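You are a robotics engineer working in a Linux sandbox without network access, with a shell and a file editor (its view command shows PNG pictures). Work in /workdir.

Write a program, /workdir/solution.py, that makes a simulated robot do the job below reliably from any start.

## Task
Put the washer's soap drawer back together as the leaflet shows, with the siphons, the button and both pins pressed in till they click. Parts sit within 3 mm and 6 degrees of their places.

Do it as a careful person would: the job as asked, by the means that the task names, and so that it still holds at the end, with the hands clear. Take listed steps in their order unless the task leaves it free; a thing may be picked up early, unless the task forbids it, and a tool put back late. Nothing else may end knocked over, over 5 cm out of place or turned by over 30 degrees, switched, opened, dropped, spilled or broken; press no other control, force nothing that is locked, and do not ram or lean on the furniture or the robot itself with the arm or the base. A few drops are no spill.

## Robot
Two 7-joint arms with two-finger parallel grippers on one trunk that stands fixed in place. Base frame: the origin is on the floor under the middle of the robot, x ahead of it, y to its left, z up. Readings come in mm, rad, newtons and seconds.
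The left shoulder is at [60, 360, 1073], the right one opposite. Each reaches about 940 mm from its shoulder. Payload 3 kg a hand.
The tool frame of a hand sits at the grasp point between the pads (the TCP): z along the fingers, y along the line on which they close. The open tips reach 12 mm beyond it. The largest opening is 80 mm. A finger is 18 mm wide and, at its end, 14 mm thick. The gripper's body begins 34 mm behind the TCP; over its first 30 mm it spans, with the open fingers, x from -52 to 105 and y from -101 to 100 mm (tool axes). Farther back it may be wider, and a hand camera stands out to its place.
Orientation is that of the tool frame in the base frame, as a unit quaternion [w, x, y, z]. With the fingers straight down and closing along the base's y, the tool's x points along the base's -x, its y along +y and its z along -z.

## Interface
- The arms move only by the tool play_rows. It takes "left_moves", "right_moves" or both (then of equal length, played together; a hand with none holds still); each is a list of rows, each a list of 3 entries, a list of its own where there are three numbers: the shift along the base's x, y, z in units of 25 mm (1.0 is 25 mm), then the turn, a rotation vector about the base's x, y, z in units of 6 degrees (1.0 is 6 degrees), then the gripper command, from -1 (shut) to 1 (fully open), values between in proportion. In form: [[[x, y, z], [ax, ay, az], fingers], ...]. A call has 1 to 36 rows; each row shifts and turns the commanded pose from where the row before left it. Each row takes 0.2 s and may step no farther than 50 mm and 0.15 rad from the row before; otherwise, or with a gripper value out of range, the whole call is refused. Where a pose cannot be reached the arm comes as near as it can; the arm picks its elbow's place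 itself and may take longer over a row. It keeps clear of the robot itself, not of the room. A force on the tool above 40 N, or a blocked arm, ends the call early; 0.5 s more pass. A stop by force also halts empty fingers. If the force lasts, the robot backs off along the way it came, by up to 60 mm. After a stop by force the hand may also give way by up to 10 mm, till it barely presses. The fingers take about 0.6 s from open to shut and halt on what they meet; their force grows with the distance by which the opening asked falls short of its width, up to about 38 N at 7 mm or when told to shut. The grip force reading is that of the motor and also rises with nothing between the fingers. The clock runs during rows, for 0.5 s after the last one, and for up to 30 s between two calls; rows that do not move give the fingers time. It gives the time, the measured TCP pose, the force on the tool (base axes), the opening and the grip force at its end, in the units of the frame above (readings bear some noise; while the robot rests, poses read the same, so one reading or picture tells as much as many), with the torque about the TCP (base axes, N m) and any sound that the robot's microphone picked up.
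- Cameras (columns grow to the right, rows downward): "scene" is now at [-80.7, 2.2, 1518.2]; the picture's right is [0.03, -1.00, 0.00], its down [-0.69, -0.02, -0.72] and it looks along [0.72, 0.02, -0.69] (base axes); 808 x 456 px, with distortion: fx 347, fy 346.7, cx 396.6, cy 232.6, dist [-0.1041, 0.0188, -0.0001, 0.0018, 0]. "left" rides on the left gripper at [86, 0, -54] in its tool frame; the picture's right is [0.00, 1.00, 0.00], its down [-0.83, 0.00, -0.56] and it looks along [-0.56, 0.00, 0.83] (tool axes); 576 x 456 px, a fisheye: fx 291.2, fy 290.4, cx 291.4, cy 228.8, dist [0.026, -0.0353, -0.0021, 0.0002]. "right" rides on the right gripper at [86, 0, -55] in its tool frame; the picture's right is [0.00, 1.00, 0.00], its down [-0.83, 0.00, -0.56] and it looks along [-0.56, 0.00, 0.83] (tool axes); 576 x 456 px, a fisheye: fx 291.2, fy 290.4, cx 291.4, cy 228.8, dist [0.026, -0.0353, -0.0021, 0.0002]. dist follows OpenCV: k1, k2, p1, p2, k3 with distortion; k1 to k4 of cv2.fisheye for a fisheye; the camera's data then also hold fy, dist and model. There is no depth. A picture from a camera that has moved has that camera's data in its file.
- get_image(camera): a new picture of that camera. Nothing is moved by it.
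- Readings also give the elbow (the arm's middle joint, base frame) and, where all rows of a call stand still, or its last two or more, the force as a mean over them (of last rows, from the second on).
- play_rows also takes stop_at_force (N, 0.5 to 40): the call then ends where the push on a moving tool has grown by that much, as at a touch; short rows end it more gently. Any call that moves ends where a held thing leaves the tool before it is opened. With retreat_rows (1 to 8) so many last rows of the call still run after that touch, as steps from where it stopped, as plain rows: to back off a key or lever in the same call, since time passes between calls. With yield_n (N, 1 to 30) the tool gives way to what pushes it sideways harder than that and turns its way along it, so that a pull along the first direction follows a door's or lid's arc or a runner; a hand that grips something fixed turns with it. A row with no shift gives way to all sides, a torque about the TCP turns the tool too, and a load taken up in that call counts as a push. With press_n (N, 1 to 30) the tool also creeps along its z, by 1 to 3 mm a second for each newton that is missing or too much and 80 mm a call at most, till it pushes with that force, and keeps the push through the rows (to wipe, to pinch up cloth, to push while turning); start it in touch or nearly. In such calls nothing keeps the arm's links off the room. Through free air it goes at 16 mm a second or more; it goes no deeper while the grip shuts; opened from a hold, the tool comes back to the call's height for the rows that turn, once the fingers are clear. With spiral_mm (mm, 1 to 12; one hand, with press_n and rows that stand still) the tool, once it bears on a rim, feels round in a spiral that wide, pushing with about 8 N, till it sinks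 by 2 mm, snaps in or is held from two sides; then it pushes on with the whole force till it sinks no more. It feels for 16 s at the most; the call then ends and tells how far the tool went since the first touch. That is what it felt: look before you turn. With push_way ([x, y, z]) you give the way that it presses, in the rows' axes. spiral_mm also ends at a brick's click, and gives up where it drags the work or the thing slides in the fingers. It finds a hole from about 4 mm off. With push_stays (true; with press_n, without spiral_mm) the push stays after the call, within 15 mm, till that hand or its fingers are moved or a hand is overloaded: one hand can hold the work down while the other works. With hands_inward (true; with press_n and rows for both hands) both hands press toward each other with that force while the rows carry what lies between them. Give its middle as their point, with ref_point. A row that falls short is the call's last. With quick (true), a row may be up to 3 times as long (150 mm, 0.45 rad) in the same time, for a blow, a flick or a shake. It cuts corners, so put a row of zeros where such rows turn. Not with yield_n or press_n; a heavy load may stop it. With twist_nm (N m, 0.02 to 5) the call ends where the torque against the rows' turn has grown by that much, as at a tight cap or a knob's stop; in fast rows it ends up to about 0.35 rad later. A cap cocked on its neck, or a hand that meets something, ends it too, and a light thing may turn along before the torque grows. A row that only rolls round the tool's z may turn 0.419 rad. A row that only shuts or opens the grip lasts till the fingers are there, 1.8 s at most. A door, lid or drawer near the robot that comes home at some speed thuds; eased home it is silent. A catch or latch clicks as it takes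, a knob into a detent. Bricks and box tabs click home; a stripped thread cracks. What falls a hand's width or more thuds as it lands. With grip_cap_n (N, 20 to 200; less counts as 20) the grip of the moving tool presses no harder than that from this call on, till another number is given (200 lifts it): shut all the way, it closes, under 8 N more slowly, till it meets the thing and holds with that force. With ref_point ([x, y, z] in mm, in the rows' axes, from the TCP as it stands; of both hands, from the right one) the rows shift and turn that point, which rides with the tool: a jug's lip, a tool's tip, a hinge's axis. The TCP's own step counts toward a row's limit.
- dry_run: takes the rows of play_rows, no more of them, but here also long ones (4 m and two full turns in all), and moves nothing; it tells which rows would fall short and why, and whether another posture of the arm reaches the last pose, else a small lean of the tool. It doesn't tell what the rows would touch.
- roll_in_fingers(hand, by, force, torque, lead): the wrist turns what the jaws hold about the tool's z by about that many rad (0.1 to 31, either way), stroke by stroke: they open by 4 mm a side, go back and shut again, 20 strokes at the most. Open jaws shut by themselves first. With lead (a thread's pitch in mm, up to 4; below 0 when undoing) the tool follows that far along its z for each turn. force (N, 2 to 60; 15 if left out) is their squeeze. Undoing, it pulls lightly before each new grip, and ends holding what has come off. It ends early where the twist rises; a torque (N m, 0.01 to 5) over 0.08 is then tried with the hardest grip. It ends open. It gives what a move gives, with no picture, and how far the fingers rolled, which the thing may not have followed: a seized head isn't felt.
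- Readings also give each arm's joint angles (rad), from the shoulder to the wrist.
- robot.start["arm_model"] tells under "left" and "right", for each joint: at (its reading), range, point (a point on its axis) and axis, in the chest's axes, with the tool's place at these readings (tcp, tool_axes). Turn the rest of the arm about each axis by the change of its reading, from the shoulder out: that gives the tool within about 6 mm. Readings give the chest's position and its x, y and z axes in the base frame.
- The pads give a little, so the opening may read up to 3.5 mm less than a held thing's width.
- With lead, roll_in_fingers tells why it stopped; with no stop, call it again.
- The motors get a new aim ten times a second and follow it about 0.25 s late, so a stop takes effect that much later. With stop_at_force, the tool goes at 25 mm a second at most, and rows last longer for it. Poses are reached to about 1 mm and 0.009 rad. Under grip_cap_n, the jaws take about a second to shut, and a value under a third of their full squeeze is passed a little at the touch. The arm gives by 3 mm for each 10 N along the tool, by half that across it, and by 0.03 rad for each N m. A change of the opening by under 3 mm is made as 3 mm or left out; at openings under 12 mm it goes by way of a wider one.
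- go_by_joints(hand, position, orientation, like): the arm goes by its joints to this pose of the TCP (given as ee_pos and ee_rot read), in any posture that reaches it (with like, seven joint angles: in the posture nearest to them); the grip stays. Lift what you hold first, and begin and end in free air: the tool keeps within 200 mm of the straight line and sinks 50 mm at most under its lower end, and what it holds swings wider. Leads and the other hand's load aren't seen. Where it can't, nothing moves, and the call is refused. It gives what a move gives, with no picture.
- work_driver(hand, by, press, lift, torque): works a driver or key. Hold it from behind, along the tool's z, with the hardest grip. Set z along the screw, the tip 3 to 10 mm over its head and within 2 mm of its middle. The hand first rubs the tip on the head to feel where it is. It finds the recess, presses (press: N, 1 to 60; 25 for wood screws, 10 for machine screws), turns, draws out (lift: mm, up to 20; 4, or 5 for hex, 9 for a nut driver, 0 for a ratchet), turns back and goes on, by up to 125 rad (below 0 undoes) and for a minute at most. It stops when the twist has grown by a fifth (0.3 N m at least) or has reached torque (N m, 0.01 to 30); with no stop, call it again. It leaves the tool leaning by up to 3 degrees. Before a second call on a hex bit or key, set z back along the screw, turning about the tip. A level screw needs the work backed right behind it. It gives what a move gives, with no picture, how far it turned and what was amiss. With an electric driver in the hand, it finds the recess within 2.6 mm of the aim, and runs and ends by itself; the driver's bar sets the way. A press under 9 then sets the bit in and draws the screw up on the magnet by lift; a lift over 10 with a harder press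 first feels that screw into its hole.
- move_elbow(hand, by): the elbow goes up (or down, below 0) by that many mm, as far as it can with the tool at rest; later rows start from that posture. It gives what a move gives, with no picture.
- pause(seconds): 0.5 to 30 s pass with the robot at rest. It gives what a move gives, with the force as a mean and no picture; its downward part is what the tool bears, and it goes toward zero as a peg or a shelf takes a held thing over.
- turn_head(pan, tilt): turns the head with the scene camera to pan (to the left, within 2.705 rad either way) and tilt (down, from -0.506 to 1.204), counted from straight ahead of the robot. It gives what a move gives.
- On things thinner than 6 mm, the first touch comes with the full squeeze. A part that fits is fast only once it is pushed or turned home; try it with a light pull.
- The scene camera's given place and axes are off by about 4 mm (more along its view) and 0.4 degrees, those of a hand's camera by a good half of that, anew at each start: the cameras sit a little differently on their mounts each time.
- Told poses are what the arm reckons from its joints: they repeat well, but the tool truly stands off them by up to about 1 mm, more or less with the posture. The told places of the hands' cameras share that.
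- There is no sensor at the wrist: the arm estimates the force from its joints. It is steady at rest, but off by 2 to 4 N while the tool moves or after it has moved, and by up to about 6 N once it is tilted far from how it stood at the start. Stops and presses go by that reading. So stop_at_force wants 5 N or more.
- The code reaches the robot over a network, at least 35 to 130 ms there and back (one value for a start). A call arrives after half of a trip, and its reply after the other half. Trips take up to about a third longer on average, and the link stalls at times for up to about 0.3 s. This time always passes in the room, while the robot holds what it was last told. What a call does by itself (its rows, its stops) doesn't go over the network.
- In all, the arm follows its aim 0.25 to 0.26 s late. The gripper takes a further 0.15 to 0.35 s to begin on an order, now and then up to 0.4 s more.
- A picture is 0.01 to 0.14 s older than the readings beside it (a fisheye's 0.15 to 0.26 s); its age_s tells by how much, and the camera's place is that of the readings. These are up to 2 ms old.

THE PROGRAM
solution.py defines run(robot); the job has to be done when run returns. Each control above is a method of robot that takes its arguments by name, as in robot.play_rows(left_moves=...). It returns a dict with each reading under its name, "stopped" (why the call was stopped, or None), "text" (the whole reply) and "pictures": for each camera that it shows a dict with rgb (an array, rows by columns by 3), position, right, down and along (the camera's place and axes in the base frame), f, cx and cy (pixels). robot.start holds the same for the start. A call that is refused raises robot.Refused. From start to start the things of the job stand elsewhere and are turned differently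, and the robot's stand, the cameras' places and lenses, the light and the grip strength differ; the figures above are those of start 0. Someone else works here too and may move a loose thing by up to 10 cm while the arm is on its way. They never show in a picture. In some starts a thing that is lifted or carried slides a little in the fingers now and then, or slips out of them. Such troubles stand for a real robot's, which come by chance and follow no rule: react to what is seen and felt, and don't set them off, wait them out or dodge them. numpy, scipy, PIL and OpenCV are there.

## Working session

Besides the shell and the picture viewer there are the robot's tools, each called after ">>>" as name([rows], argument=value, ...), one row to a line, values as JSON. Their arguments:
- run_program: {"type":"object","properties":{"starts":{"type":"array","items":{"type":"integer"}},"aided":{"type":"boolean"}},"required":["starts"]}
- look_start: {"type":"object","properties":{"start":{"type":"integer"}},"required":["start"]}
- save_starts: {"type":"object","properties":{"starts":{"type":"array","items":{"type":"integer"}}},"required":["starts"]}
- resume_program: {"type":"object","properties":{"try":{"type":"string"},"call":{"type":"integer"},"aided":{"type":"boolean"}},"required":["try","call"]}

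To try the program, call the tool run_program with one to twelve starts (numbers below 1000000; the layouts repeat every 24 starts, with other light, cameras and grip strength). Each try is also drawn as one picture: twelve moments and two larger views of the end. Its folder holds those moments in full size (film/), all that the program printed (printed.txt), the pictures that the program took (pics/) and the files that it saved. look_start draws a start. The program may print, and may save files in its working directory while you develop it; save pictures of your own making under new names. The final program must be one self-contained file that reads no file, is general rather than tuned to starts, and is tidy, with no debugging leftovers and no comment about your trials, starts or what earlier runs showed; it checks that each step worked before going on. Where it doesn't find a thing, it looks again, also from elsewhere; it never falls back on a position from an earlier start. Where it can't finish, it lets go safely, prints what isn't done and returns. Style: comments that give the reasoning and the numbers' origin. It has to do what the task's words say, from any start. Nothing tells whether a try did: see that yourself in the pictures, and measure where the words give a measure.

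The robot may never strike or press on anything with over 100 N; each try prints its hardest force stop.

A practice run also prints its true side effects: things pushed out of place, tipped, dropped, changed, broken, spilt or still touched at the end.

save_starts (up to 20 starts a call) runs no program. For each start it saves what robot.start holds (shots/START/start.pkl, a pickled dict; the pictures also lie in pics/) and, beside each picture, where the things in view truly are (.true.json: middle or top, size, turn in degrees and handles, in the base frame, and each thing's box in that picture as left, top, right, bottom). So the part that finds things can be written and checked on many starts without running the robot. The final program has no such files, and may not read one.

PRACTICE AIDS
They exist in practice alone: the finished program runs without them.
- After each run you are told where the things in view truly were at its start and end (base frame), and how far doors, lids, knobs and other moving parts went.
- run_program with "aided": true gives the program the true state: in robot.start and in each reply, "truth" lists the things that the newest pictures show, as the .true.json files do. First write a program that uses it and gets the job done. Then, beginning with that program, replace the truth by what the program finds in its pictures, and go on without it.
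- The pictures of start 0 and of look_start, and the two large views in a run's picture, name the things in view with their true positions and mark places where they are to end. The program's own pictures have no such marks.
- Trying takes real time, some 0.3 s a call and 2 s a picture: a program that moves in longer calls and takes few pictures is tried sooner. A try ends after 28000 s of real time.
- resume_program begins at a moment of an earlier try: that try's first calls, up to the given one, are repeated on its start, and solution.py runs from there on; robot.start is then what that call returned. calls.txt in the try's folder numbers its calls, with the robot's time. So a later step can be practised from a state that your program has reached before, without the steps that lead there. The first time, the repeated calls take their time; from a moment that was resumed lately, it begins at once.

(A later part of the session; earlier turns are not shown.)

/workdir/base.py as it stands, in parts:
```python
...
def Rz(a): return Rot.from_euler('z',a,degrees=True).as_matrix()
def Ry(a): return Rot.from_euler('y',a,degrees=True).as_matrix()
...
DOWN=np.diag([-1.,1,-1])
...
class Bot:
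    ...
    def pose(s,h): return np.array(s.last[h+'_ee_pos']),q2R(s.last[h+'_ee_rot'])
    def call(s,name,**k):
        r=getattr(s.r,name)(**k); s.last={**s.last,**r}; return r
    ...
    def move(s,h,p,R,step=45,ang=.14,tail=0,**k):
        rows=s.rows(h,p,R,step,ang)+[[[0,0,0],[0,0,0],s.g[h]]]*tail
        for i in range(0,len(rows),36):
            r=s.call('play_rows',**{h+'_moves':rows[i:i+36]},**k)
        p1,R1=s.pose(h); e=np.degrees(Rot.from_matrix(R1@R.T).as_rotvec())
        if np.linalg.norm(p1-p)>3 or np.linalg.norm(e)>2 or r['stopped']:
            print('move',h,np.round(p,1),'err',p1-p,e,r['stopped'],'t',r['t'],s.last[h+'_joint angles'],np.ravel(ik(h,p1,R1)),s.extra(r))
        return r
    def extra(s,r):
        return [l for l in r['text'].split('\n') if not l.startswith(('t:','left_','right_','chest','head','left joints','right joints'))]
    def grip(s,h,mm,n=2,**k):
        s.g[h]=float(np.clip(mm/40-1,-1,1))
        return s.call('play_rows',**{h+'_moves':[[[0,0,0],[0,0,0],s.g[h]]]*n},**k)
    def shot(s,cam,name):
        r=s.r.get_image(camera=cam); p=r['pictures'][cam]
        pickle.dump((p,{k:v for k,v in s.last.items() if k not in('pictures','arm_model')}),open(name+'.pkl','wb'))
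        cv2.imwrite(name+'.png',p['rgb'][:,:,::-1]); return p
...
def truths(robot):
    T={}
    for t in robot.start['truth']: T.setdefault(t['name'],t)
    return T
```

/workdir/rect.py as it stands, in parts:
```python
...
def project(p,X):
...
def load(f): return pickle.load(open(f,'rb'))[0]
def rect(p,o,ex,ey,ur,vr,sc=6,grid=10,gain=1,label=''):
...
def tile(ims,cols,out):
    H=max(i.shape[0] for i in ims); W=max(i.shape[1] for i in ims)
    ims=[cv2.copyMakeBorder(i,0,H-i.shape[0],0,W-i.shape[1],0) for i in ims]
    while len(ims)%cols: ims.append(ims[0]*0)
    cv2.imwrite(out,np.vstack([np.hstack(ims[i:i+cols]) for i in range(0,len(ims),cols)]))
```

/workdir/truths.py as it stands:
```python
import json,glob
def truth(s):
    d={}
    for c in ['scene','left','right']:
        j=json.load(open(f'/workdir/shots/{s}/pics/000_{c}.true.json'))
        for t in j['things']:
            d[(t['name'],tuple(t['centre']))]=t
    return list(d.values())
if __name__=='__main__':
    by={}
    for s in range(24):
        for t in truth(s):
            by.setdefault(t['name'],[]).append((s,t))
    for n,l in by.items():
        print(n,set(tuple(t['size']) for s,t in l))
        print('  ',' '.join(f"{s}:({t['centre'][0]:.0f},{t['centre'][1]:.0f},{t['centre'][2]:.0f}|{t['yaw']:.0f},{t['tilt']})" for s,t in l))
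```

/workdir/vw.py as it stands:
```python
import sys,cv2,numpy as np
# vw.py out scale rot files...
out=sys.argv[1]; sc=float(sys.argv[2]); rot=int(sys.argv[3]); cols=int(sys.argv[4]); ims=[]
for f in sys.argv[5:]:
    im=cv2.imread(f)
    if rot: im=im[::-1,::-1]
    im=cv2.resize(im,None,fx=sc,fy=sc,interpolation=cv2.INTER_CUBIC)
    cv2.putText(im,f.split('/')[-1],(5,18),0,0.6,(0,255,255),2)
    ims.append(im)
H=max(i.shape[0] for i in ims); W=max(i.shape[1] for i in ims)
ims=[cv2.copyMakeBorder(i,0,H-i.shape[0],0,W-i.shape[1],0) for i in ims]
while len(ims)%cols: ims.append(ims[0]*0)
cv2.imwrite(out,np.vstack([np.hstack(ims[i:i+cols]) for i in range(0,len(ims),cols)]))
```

View /workdir/tmp/a.png

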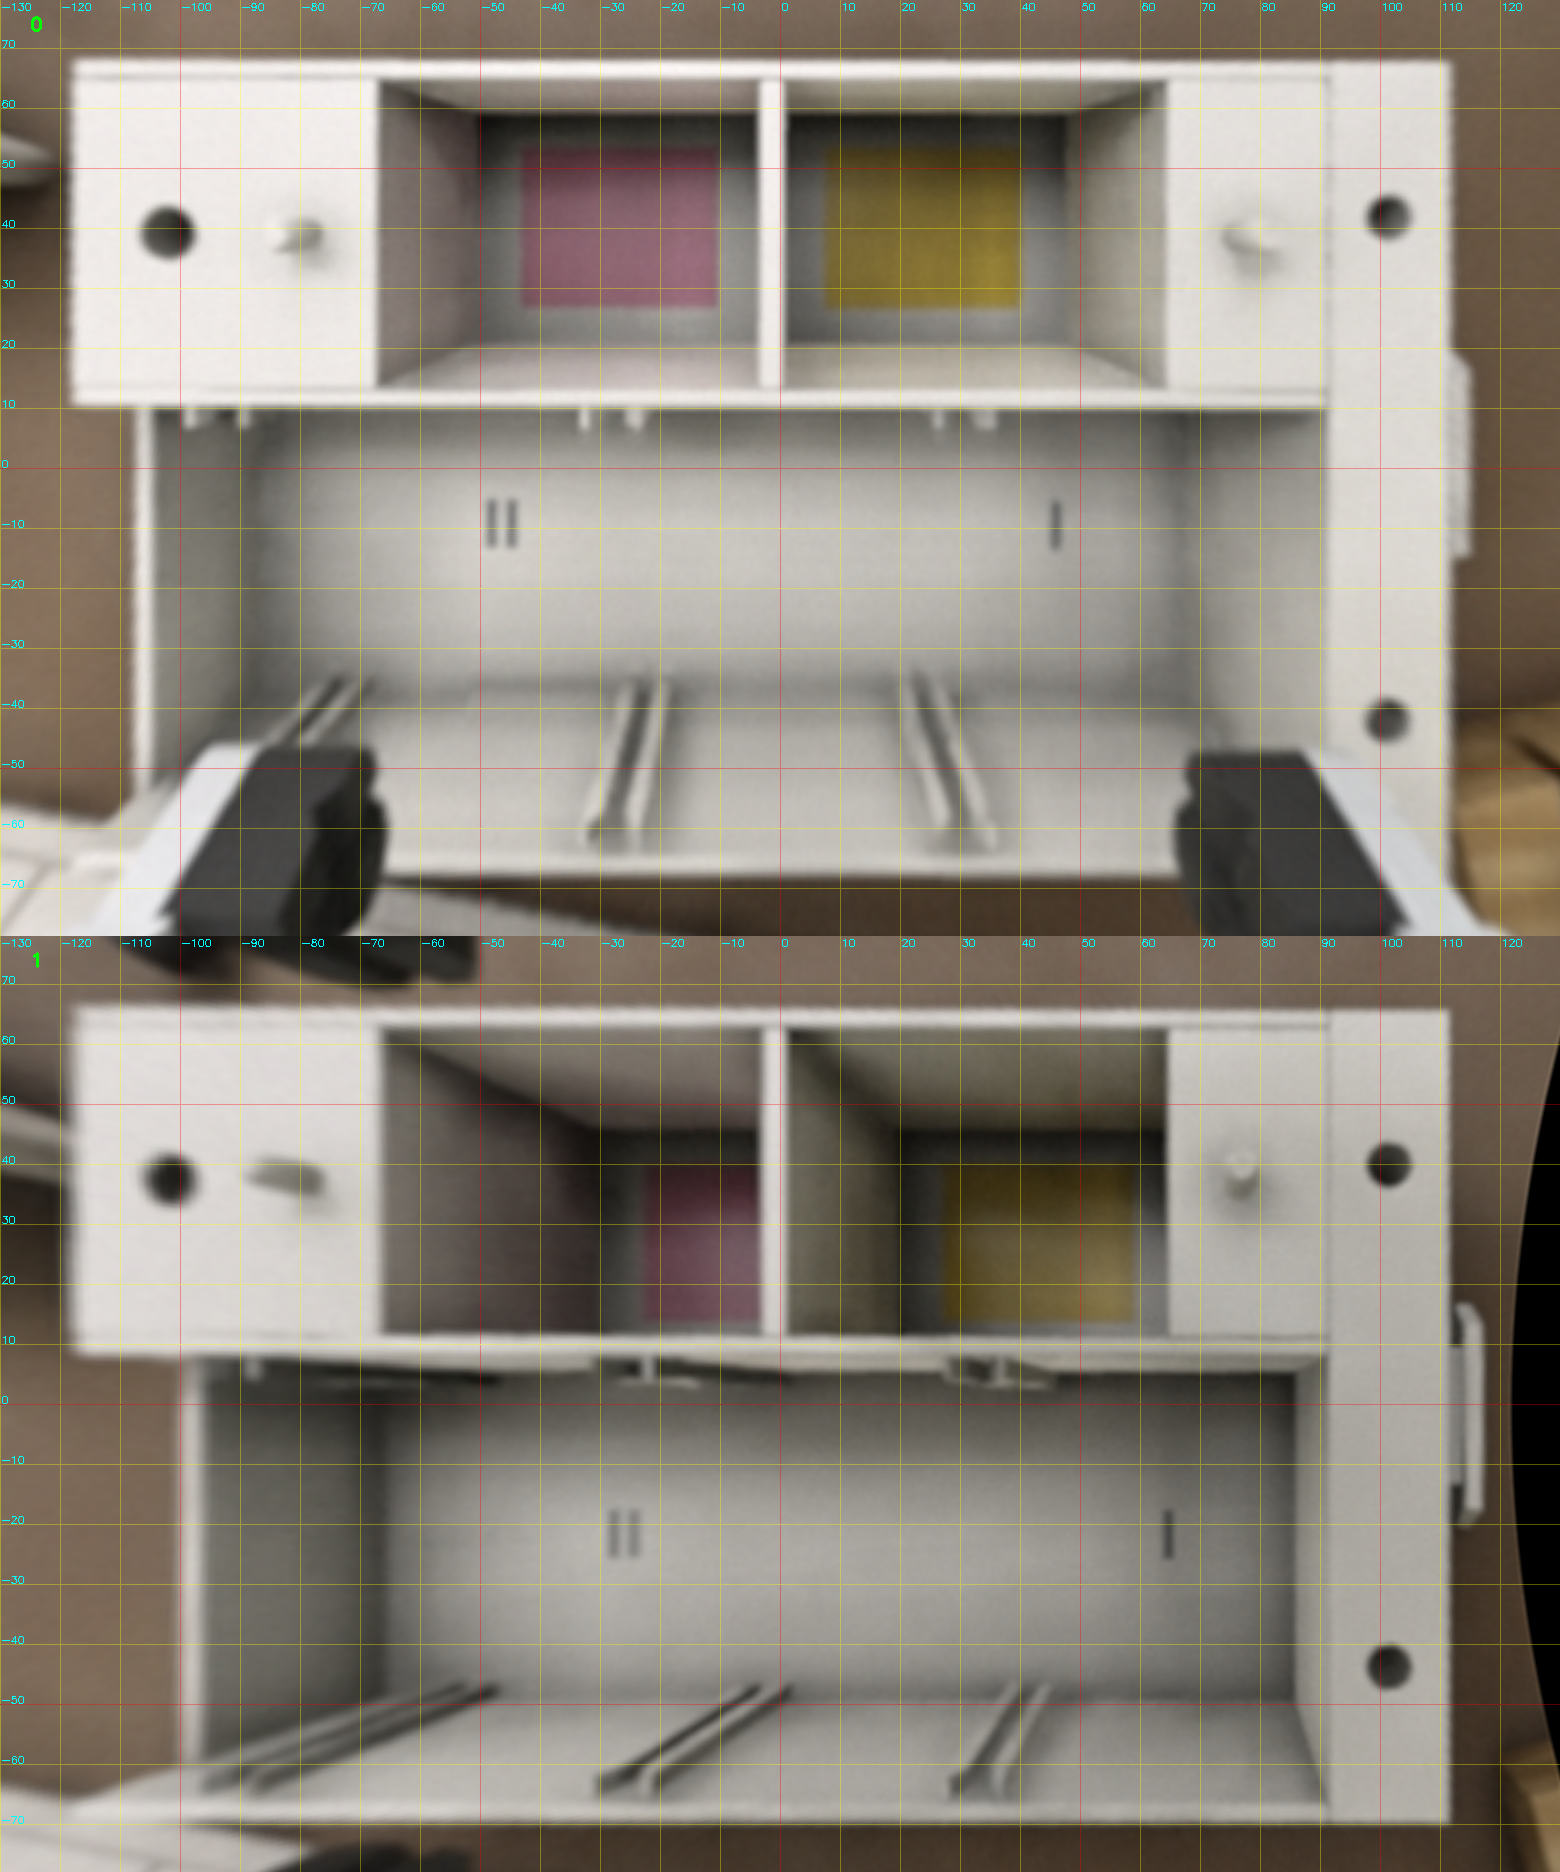

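```bash
cd /workdir; python3 - <<'E'
from rect import *
D='runs/007_start15/'; E='runs/005_start15/'
Z=np.array([0,0,1.])
B=Rz(106); o=np.array([728,112,740.])-3.5*B[:,0]
ims=[]
ims.append(rect(load(D+'tongue0.pkl'),o+122*B[:,0],B[:,1],Z,(-75,75),(-8,68),6,label='tongue x=122',gain=1.3))
ims.append(rect(load(D+'tongue0.pkl'),o+115*B[:,0],B[:,1],Z,(-75,75),(-8,68),6,label='tongue x=115',gain=1.3))
C=Rz(-93);c=np.array([513,138,740.])
ims.append(rect(load(D+'cover0.pkl'),c+3*Z,C[:,0],C[:,1],(-92,58),(-38,38),6,label='cover z3'))
ims.append(rect(load(D+'cover0.pkl'),c+18*Z,C[:,0],C[:,1],(-58,92),(-38,38),6,label='cover z18'))
F=Rz(176);f=np.array([725,-137,740.])
ims.append(rect(load(E+'front0.pkl'),f+70*Z,F[:,1],-F[:,0],(-78,78),(-38,38),6,label='front z70'))
ims.append(rect(load(E+'front0.pkl'),f+60*Z,F[:,1],-F[:,0],(-78,78),(-38,38),6,label='front z60'))
ims.append(rect(load(E+'front4.pkl'),f+60*Z,F[:,1],-F[:,0],(-78,78),(-38,38),6,label='front4 z60'))
ims.append(rect(load(E+'front1.pkl'),f+12*F[:,0],F[:,1],Z,(-78,78),(-2,74),6,label='front x12'))
tile(ims,2,'tmp/a.png')
E
```

```text
(no output)
```

View /workdir/tmp/a.png

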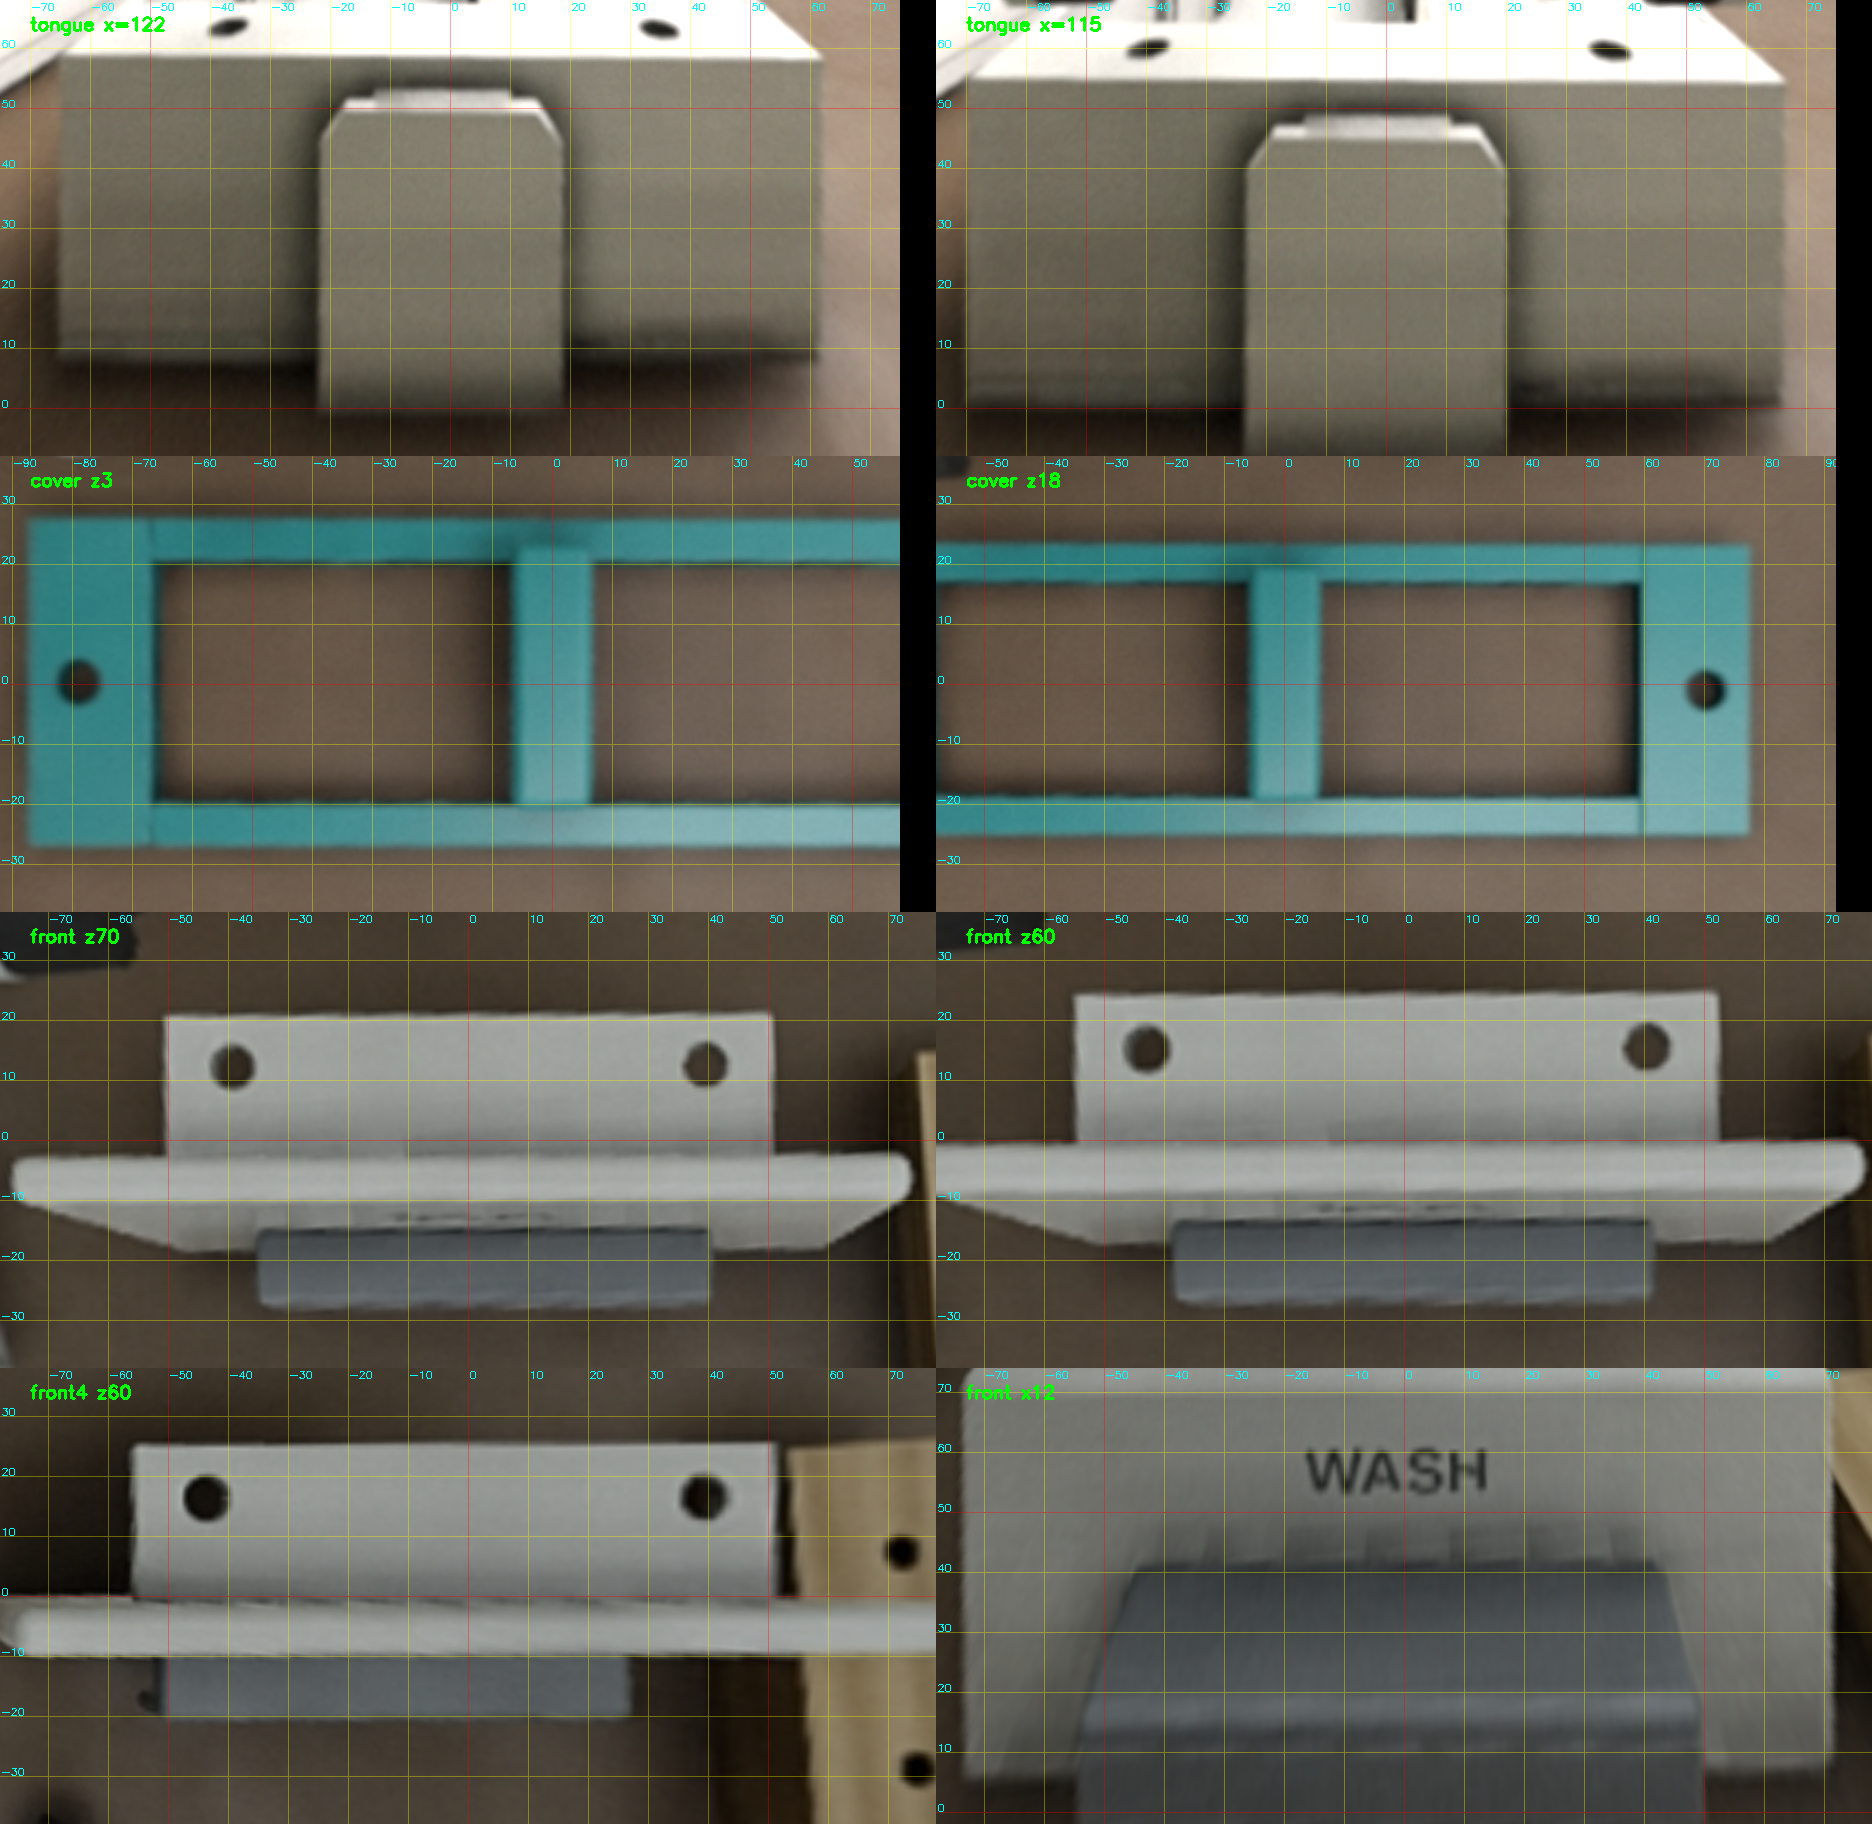

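```bash
cd /workdir; cat > ex4.py <<'E'
def run(robot):
    b=Bot(robot); T=truths(robot); c=lambda n: np.array(T[n]['centre'])
    b.move('right',[450,-450,1050],DOWN)
    h='left'
    b.move(h,[650,200,900],Rz(20)@DOWN)
    p0,R0=b.pose(h); acc=np.zeros(3)
    for d in [(0,0,0),(0,0,0),(.5,0,0),(.5,0,0),(.5,0,0),(0,.5,0),(0,.5,0),(0,-.5,0),(0,-.5,0),(0,0,-1),(0,0,-1),(0,0,-10),(0,0,-10),(0,0,0),(0,0,22),(-1.5,0,0),(0,0,0),(20,20,0),(-20,-20,0),(0,0,0)]:
        acc+=d
        r=b.call('play_rows',left_moves=[[list(np.array(d)/25),[0,0,0],1]]); p,R=b.pose(h)
        print(d,'off',p-p0-acc,np.degrees(Rot.from_matrix(R@R0.T).as_rotvec()),r['left_wrist_force'])
    for k in range(2):
        r=b.call('play_rows',left_moves=[[[0,0,-.4],[0,0,0],1]]*3,stop_at_force=6); p,R=b.pose(h);acc+=(0,0,-30)
        print('off',p-p0-acc,np.degrees(Rot.from_matrix(R@R0.T).as_rotvec()),r['left_wrist_force'],r['stopped'])
        r=b.call('play_rows',left_moves=[[[0,0,.4],[0,0,0],1]]*3); p,R=b.pose(h);acc+=(0,0,30)
        print('off',p-p0-acc,np.degrees(Rot.from_matrix(R@R0.T).as_rotvec()),r['left_wrist_force'],r['stopped'])
    # body
    B=Rz(106); o=np.array([728,112,740.])-3.5*B[:,0]
    R=Rz(106-180)@DOWN; g=o+B@[4,39,44]
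    b.move(h,g+[0,0,80],R); b.move(h,g,R,stop_at_force=10); r=b.grip(h,0,4); print('grip',r['left_opening'],r['left_finger_force'],r['left_wrist_force'])
    b.move(h,g+[0,0,35],R,step=10,tail=3); r=b.last;print('lift',r['left_opening'],r['left_wrist_force'],r['left_ft_torque']); b.shot(h,'lift')
    R2=Rz(-45)@R; g2=g+[-70,-10,0]
    b.move(h,g2+[0,0,35],R2,step=10,ang=.05); b.move(h,g2,R2,stop_at_force=8); b.grip(h,80,3); b.move(h,g2+[0,0,90],R2);b.shot(h,'put')
    b.move(h,[450,350,1000],DOWN)
    # pin: head towards az=-32
    h='right'; u=Rz(-33)[:,0]; R=Rz(-33)@DOWN; g=np.array([484,-172,753.5])-8.5*u
    b.grip(h,24,1); b.move(h,g+[0,0,100],R); b.move(h,g+[0,0,25],R); b.shot(h,'pre'); b.move(h,g,R,stop_at_force=8); r=b.grip(h,0,4); print('pin',r['right_opening'],r['right_finger_force'],r['right_wrist_force'],b.pose(h)[0])
    b.move(h,g+[0,0,100],R); b.shot(h,'held'); print(b.last['right_opening'])
    # hand-over: pin axis along y, head to the left, both tools 45 deg down
    RA=Rz(90)@Ry(-45)@DOWN; H=np.array([520,0,900.]); b.move('right',H,RA); print(b.last['right_joint angles'])
    pa,RA=b.pose('right'); head=-RA[:,0]; seat=pa+RA@[-11,0,5.5]
    zB=-head; xB=RA[:,2]; RB=np.array([xB,np.cross(zB,xB),zB]).T
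    b.grip('left',30,1)
    b.move('left',seat+head*70,RB); print(b.last['left_joint angles']); b.shot('left','ho0');b.shot('right','ho0r'); b.shot('scene','ho0s')
    for d in (40,25,18,14):
        r=b.move('left',seat+head*d,RB,stop_at_force=8); print(d,b.pose('left')[0]-seat-head*d,b.extra(r))
    b.shot('left','ho1'); b.shot('right','ho1r')
    r=b.grip('left',0,4); print('B',r['left_opening'],r['left_wrist_force'],b.extra(r)); r=b.grip('right',30,3); print(r['left_opening'],b.extra(r))
    b.move('left',seat+head*50,RB); b.shot('left','ho2'); b.shot('right','ho2r'); print(b.last['left_opening'])
E
cat base.py ex4.py > solution.py; sed -i "s/^np.set_print.*/np.set_printoptions(precision=2,suppress=True,linewidth=170)/" solution.py
```

```text
(no output)
```

>>> run_program(starts=[15], aided=true)

```text
start 15: the program ran to its end; ended at 78 s after 62 calls; force stops 0; side effects: sd pin0 is still touched; picture: runs/008_start15/film.png
truly, at the start (base frame, mm): soap drawer body middle [728.0, 112.0, 772.0], turned 106.0 degrees; strainer middle [766.0, 354.0, 778.0], turned -59.0 degrees; gel gate middle [792.0, 311.0, 779.0], turned -59.0 degrees; prewash divider middle [741.0, 397.0, 778.0], turned -59.0 degrees; softener cup middle [483.0, 297.0, 762.0], turned -119.0 degrees; bleach cup middle [507.0, 482.0, 762.0], turned 77.0 degrees; cup cover middle [513.0, 138.0, 749.0], turned -93.0 degrees; drawer front middle [725.0, -137.0, 775.0], turned 176.0 degrees; softener siphon middle [590.0, -88.0, 751.0], turned 112.0 degrees; bleach siphon middle [520.0, 3.0, 751.0], turned 141.0 degrees; release button middle [648.0, -308.0, 751.0], turned -32.0 degrees; locking pin middle [484.0, -172.0, 748.0], turned -114.0 degrees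; locking pin middle [661.0, -70.0, 748.0], turned -106.0 degrees; draining block middle [766.0, 354.0, 751.0], turned -59.0 degrees; pin holder middle [680.0, -250.0, 752.0], turned -90.0 degrees; leaflet middle [959.0, -3.0, 873.0], turned -85.0 degrees
truly, at the end (base frame, mm): soap drawer body middle [653.0, 72.0, 772.0], turned 61.0 degrees; strainer middle [766.0, 354.0, 778.0], turned -59.0 degrees; gel gate middle [792.0, 311.0, 779.0], turned -59.0 degrees; prewash divider middle [741.0, 397.0, 778.0], turned -59.0 degrees; softener cup middle [483.0, 297.0, 762.0], turned -119.0 degrees; bleach cup middle [507.0, 482.0, 762.0], turned 77.0 degrees; cup cover middle [513.0, 138.0, 749.0], turned -93.0 degrees; drawer front middle [725.0, -137.0, 775.0], turned 176.0 degrees; softener siphon middle [590.0, -88.0, 751.0], turned 112.0 degrees; bleach siphon middle [519.0, 1.0, 750.0], turned -150.0 degrees; release button middle [648.0, -308.0, 751.0], turned -32.0 degrees; locking pin middle [522.0, 34.0, 928.0], turned -76.0 degrees; locking pin middle [661.0, -71.0, 748.0], turned -102.0 degrees; pin holder middle [680.0, -250.0, 752.0], turned -90.0 degrees; draining block middle [766.0, 354.0, 751.0], turned -59.0 degrees; leaflet middle [959.0, -3.0, 873.0], turned -85.0 degrees
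(0, 0, 0) off [0.1 0.1 0.2] [-0.21 -0.15  0.  ] [1.3, 0.1, 1.1]
(0, 0, 0) off [0.1 0.1 0.2] [-0.21 -0.15  0.  ] [1.3, 0.2, 1.0]
(0.5, 0, 0) off [0.5 0.1 0. ] [-0.23 -0.04  0.  ] [0.9, -0.3, -0.9]
(0.5, 0, 0) off [0.1 0.  0.2] [-0.21 -0.15  0.  ] [1.0, -0.1, -0.8]
(0.5, 0, 0) off [0.5 0.3 0.1] [-0.23 -0.04  0.  ] [-0.1, 0.3, -0.4]
(0, 0.5, 0) off [0.4 0.7 0.1] [-0.21 -0.15  0.  ] [-0.2, 0.2, 1.0]
(0, 0.5, 0) off [0.4 0.2 0.1] [-0.21 -0.15  0.  ] [-0.1, 0.1, 1.0]
(0, -0.5, 0) off [0.4 0.7 0.1] [-0.21 -0.15  0.  ] [-0.3, 0.3, 1.0]
(0, -0.5, 0) off [0.5 0.2 0. ] [-0.21 -0.15  0.  ] [-0.6, 0.4, 0.2]
(0, 0, -1) off [ 0.5  0.1 -0.1] [-0.21 -0.15  0.  ] [0.2, 0.4, 1.6]
(0, 0, -1) off [0.4 0.1 1. ] [-0.21 -0.15  0.  ] [-0.1, 0.2, 1.6]
(0, 0, -10) off [0.5 0.3 0.3] [-0.23 -0.04  0.  ] [1.5, 0.7, 2.0]
(0, 0, -10) off [0.7 0.5 0.3] [-0.21 -0.15  0.  ] [1.7, -0.2, 1.5]
(0, 0, 0) off [0.6 0.5 0.2] [-0.21 -0.15  0.  ] [1.5, -0.2, 1.4]
(0, 0, 22) off [0.7 0.5 0. ] [-0.21 -0.15  0.  ] [1.4, 0.0, -1.1]
(-1.5, 0, 0) off [0.3 0.2 0.2] [-0.17 -0.38 -0.  ] [1.8, 1.6, -0.4]
(0, 0, 0) off [0.3 0.2 0.2] [-0.17 -0.38 -0.  ] [1.9, 1.5, -0.3]
(20, 20, 0) off [0.9 0.4 0.4] [-0.19 -0.27 -0.  ] [0.1, 0.1, 0.1]
(-20, -20, 0) off [ 0.7  1.1 -0.6] [-0.17 -0.38 -0.  ] [1.7, -0.4, 0.6]
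(0, 0, 0) off [ 0.7  0.7 -0.2] [-0.17 -0.38 -0.  ] [0.9, -0.6, 0.1]
off [0.8 0.  0.4] [-0.17 -0.38 -0.  ] [1.0, 0.0, 2.3] None
off [ 0.4  0.4 -0.2] [-0.19 -0.27 -0.  ] [0.8, -0.9, 0.3] None
off [0.6 0.5 0.6] [-0.17 -0.38 -0.11] [1.4, 0.7, 3.0] None
off [ 0.6  0.5 -0.1] [-0.17 -0.38 -0.  ] [0.8, -1.2, -0.6] None
grip 58.0 35.3 [-1.2, -0.1, 3.4]
lift 58.0 [0.9, -0.7, -4.0] [-0.01, 0.16, -0.06]
pin 4.8 36.1 [1.1, -1.5, 1.3] [ 476.9 -167.8  752.6]
4.8
[-0.552, 0.691, 1.162, 2.321, 0.559, 0.171, -1.71]
[0.105, 0.133, 0.351, 2.328, 1.203, 0.703, -2.101]
40 [-0.03  0.44 -0.4 ] []
25 [-0.24  0.28  0.46] []
18 [ 0.5   0.   -0.66] []
14 [-0.67 -0.19  0.69] []
B 14.6 [3.5, 1.0, 1.2] []
14.6 []
14.6
```

```bash
cd /workdir; D=runs/008_start15; python3 vw.py tmp/a.png 1.05 1 3 $D/{lift,pre,held,ho0,ho0r,ho1,ho1r,ho2,ho2r}.png
```

```text
(no output)
```

View /workdir/tmp/a.png

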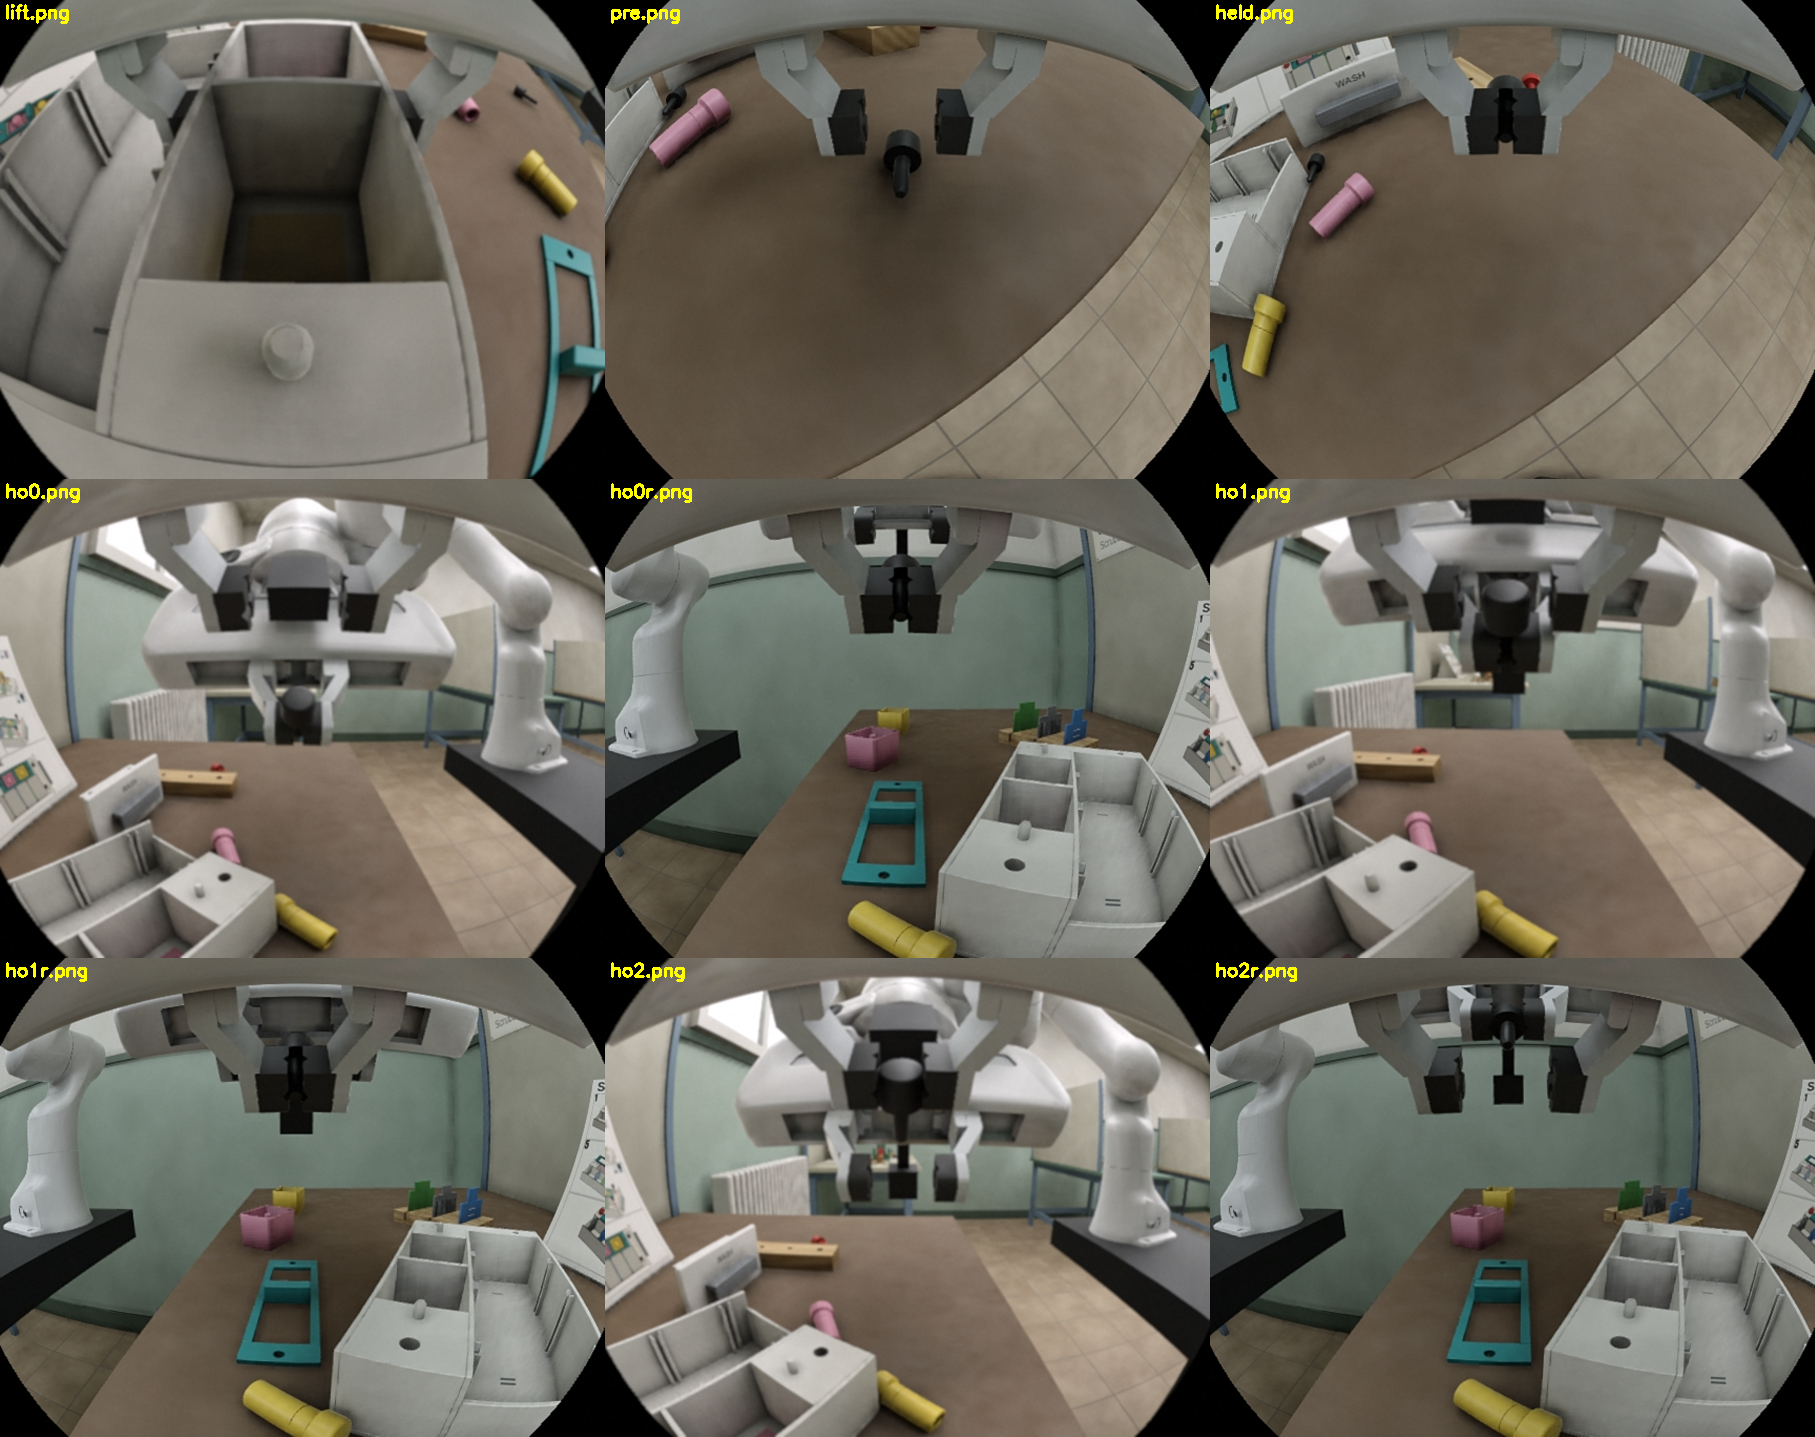

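```bash
cd /workdir
python3 - <<'E'
from rect import *
from truths import truth
import matplotlib
E
python3 - <<'E'
from rect import *
from truths import truth
st={}
for s in range(24):
    d=pickle.load(open(f'shots/{s}/start.pkl','rb')); T=truth(s)
    for c in ('left','right'):
        p=d['pictures'][c]; im=cv2.blur(p['rgb'].astype(np.float32),(2,2))
        def samp(X):
            u=project(p,np.array(X,float).reshape(-1,3)); ok=(u[:,0]>60)&(u[:,0]<516)&(u[:,1]>10)&(u[:,1]<290)
            u=np.round(u[ok]).astype(int); return im[u[:,1],u[:,0]]
        g=np.mgrid[560:850:10,-500:500:10].reshape(2,-1).T; tab=np.median(samp(np.c_[g,np.full(len(g),740)]),0)
        st.setdefault('table',[]).append(np.r_[tab,0,0,0])
        for t in T:
            cc=np.array(t['centre']); R=Rz(t['yaw']); n=t['name']
            off={'soap drawer body':[-110,25,24],'pin holder':[10,20,12],'draining block':[70,0,11],'drawer front':[-12,0,25],'gel gate':[0,0,24],'strainer':[0,0,24],'prewash divider':[0,0,22]}.get(n,[0,0,0])
            v=samp(cc+R@off)
            if len(v): 
                v=v[0]; l=np.log((v+4)/(tab+4)); st.setdefault(n,[]).append(np.r_[v,l.mean(),l[0]-l[1],l[2]-l[1]])
for n,v in st.items():
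    v=np.array(v); print(f'{n:18s}',len(v),np.median(v[:,:3],0),'lum',np.percentile(v[:,3],[10,50,90]),'r-g',np.percentile(v[:,4],[10,50,90]),'b-g',np.percentile(v[:,5],[10,50,90]))
t=np.array(st['table'])[:,:3]; l=np.log(t+4); print(np.percentile(l.mean(1),[0,50,100]),np.percentile(l[:,0]-l[:,1],[0,50,100]),np.percentile(l[:,2]-l[:,1],[0,50,100]))
import glob
for f in ['sip0','hold0','but0','cupp0','cupy0','cover0','body0','block2']:
    p=load(f'runs/007_start15/{f}.pkl'); print(f,np.median(p['rgb'][20:100,200:380].reshape(-1,3),0),np.median(p['rgb'][445:,250:330].reshape(-1,3),0))
E
```

```text
table              48 [111.62  96.88  78.38] lum [0. 0. 0.] r-g [0. 0. 0.] b-g [0. 0. 0.]
softener cup       21 [94.5 49.5 60. ] lum [-0.58 -0.31  0.39] r-g [0.21 0.42 0.53] b-g [0.31 0.39 0.45]
bleach cup         23 [90.5 73.  17. ] lum [-0.8  -0.56 -0.33] r-g [0.03 0.06 0.13] b-g [-1.37 -1.04 -0.95]
cup cover          37 [ 68.5 146.  147. ] lum [-0.59  0.13  0.37] r-g [-1.31 -0.92 -0.66] b-g [0.17 0.19 0.22]
release button     31 [133.75  61.5   55.  ] lum [-0.73 -0.24 -0.04] r-g [0.53 0.75 0.99] b-g [0.01 0.11 0.15]
locking pin        60 [55.12 53.25 47.75] lum [-1.   -0.63 -0.27] r-g [-0.15 -0.11 -0.04] b-g [0.07 0.14 0.17]
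draining block     25 [150.75 131.    94.75] lum [0.19 0.3  0.45] r-g [-0.01  0.    0.02] b-g [-0.13 -0.09 -0.06]
softener siphon    26 [223.12 169.38 186.88] lum [0.55 0.63 0.7 ] r-g [0.03 0.12 0.19] b-g [0.27 0.29 0.32]
soap drawer body   29 [207.25 205.25 201.25] lum [0.66 0.79 0.9 ] r-g [-0.15 -0.14 -0.12] b-g [0.14 0.17 0.21]
drawer front       20 [202.75 205.38 195.88] lum [0.57 0.71 0.87] r-g [-0.15 -0.14 -0.13] b-g [0.13 0.17 0.2 ]
bleach siphon      27 [226.25 207.25  99.75] lum [0.35 0.49 0.59] r-g [-0.09 -0.06 -0.03] b-g [-0.61 -0.52 -0.33]
pin holder         22 [209.5  183.62 136.75] lum [0.44 0.51 0.55] r-g [-0.03 -0.01  0.  ] b-g [-0.11 -0.08 -0.06]
strainer           17 [94.75 91.5  86.  ] lum [-0.02  0.09  0.21] r-g [-0.13 -0.11 -0.06] b-g [0.06 0.13 0.17]
gel gate           19 [ 70.5   99.75 118.5 ] lum [-0.17  0.07  0.34] r-g [-0.77 -0.42 -0.16] b-g [0.23 0.46 0.55]
prewash divider    18 [63.25 94.62 50.62] lum [-0.44 -0.17 -0.01] r-g [-0.67 -0.49 -0.32] b-g [-0.5  -0.39 -0.29]
[4.2  4.59 4.84] [0.06 0.14 0.21] [-0.28 -0.2  -0.14]
sip0 [95. 84. 72.] [144. 147. 148.]
hold0 [105.  93.  80.] [159. 162. 163.]
but0 [97. 87. 75.] [126. 128. 126.]
cupp0 [100.  85.  67.] [178. 176. 173.]
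cupy0 [99. 82. 66.] [172. 171. 169.]
cover0 [127. 110.  95.] [184. 182. 182.]
body0 [134. 115.  99.] [205. 202. 202.]
block2 [101.  86.  71.] [142. 139. 136.]Traceback (most recent call last):
  File "<stdin>", line 3, in <module>
ModuleNotFoundError: No module named 'matplotlib'
```

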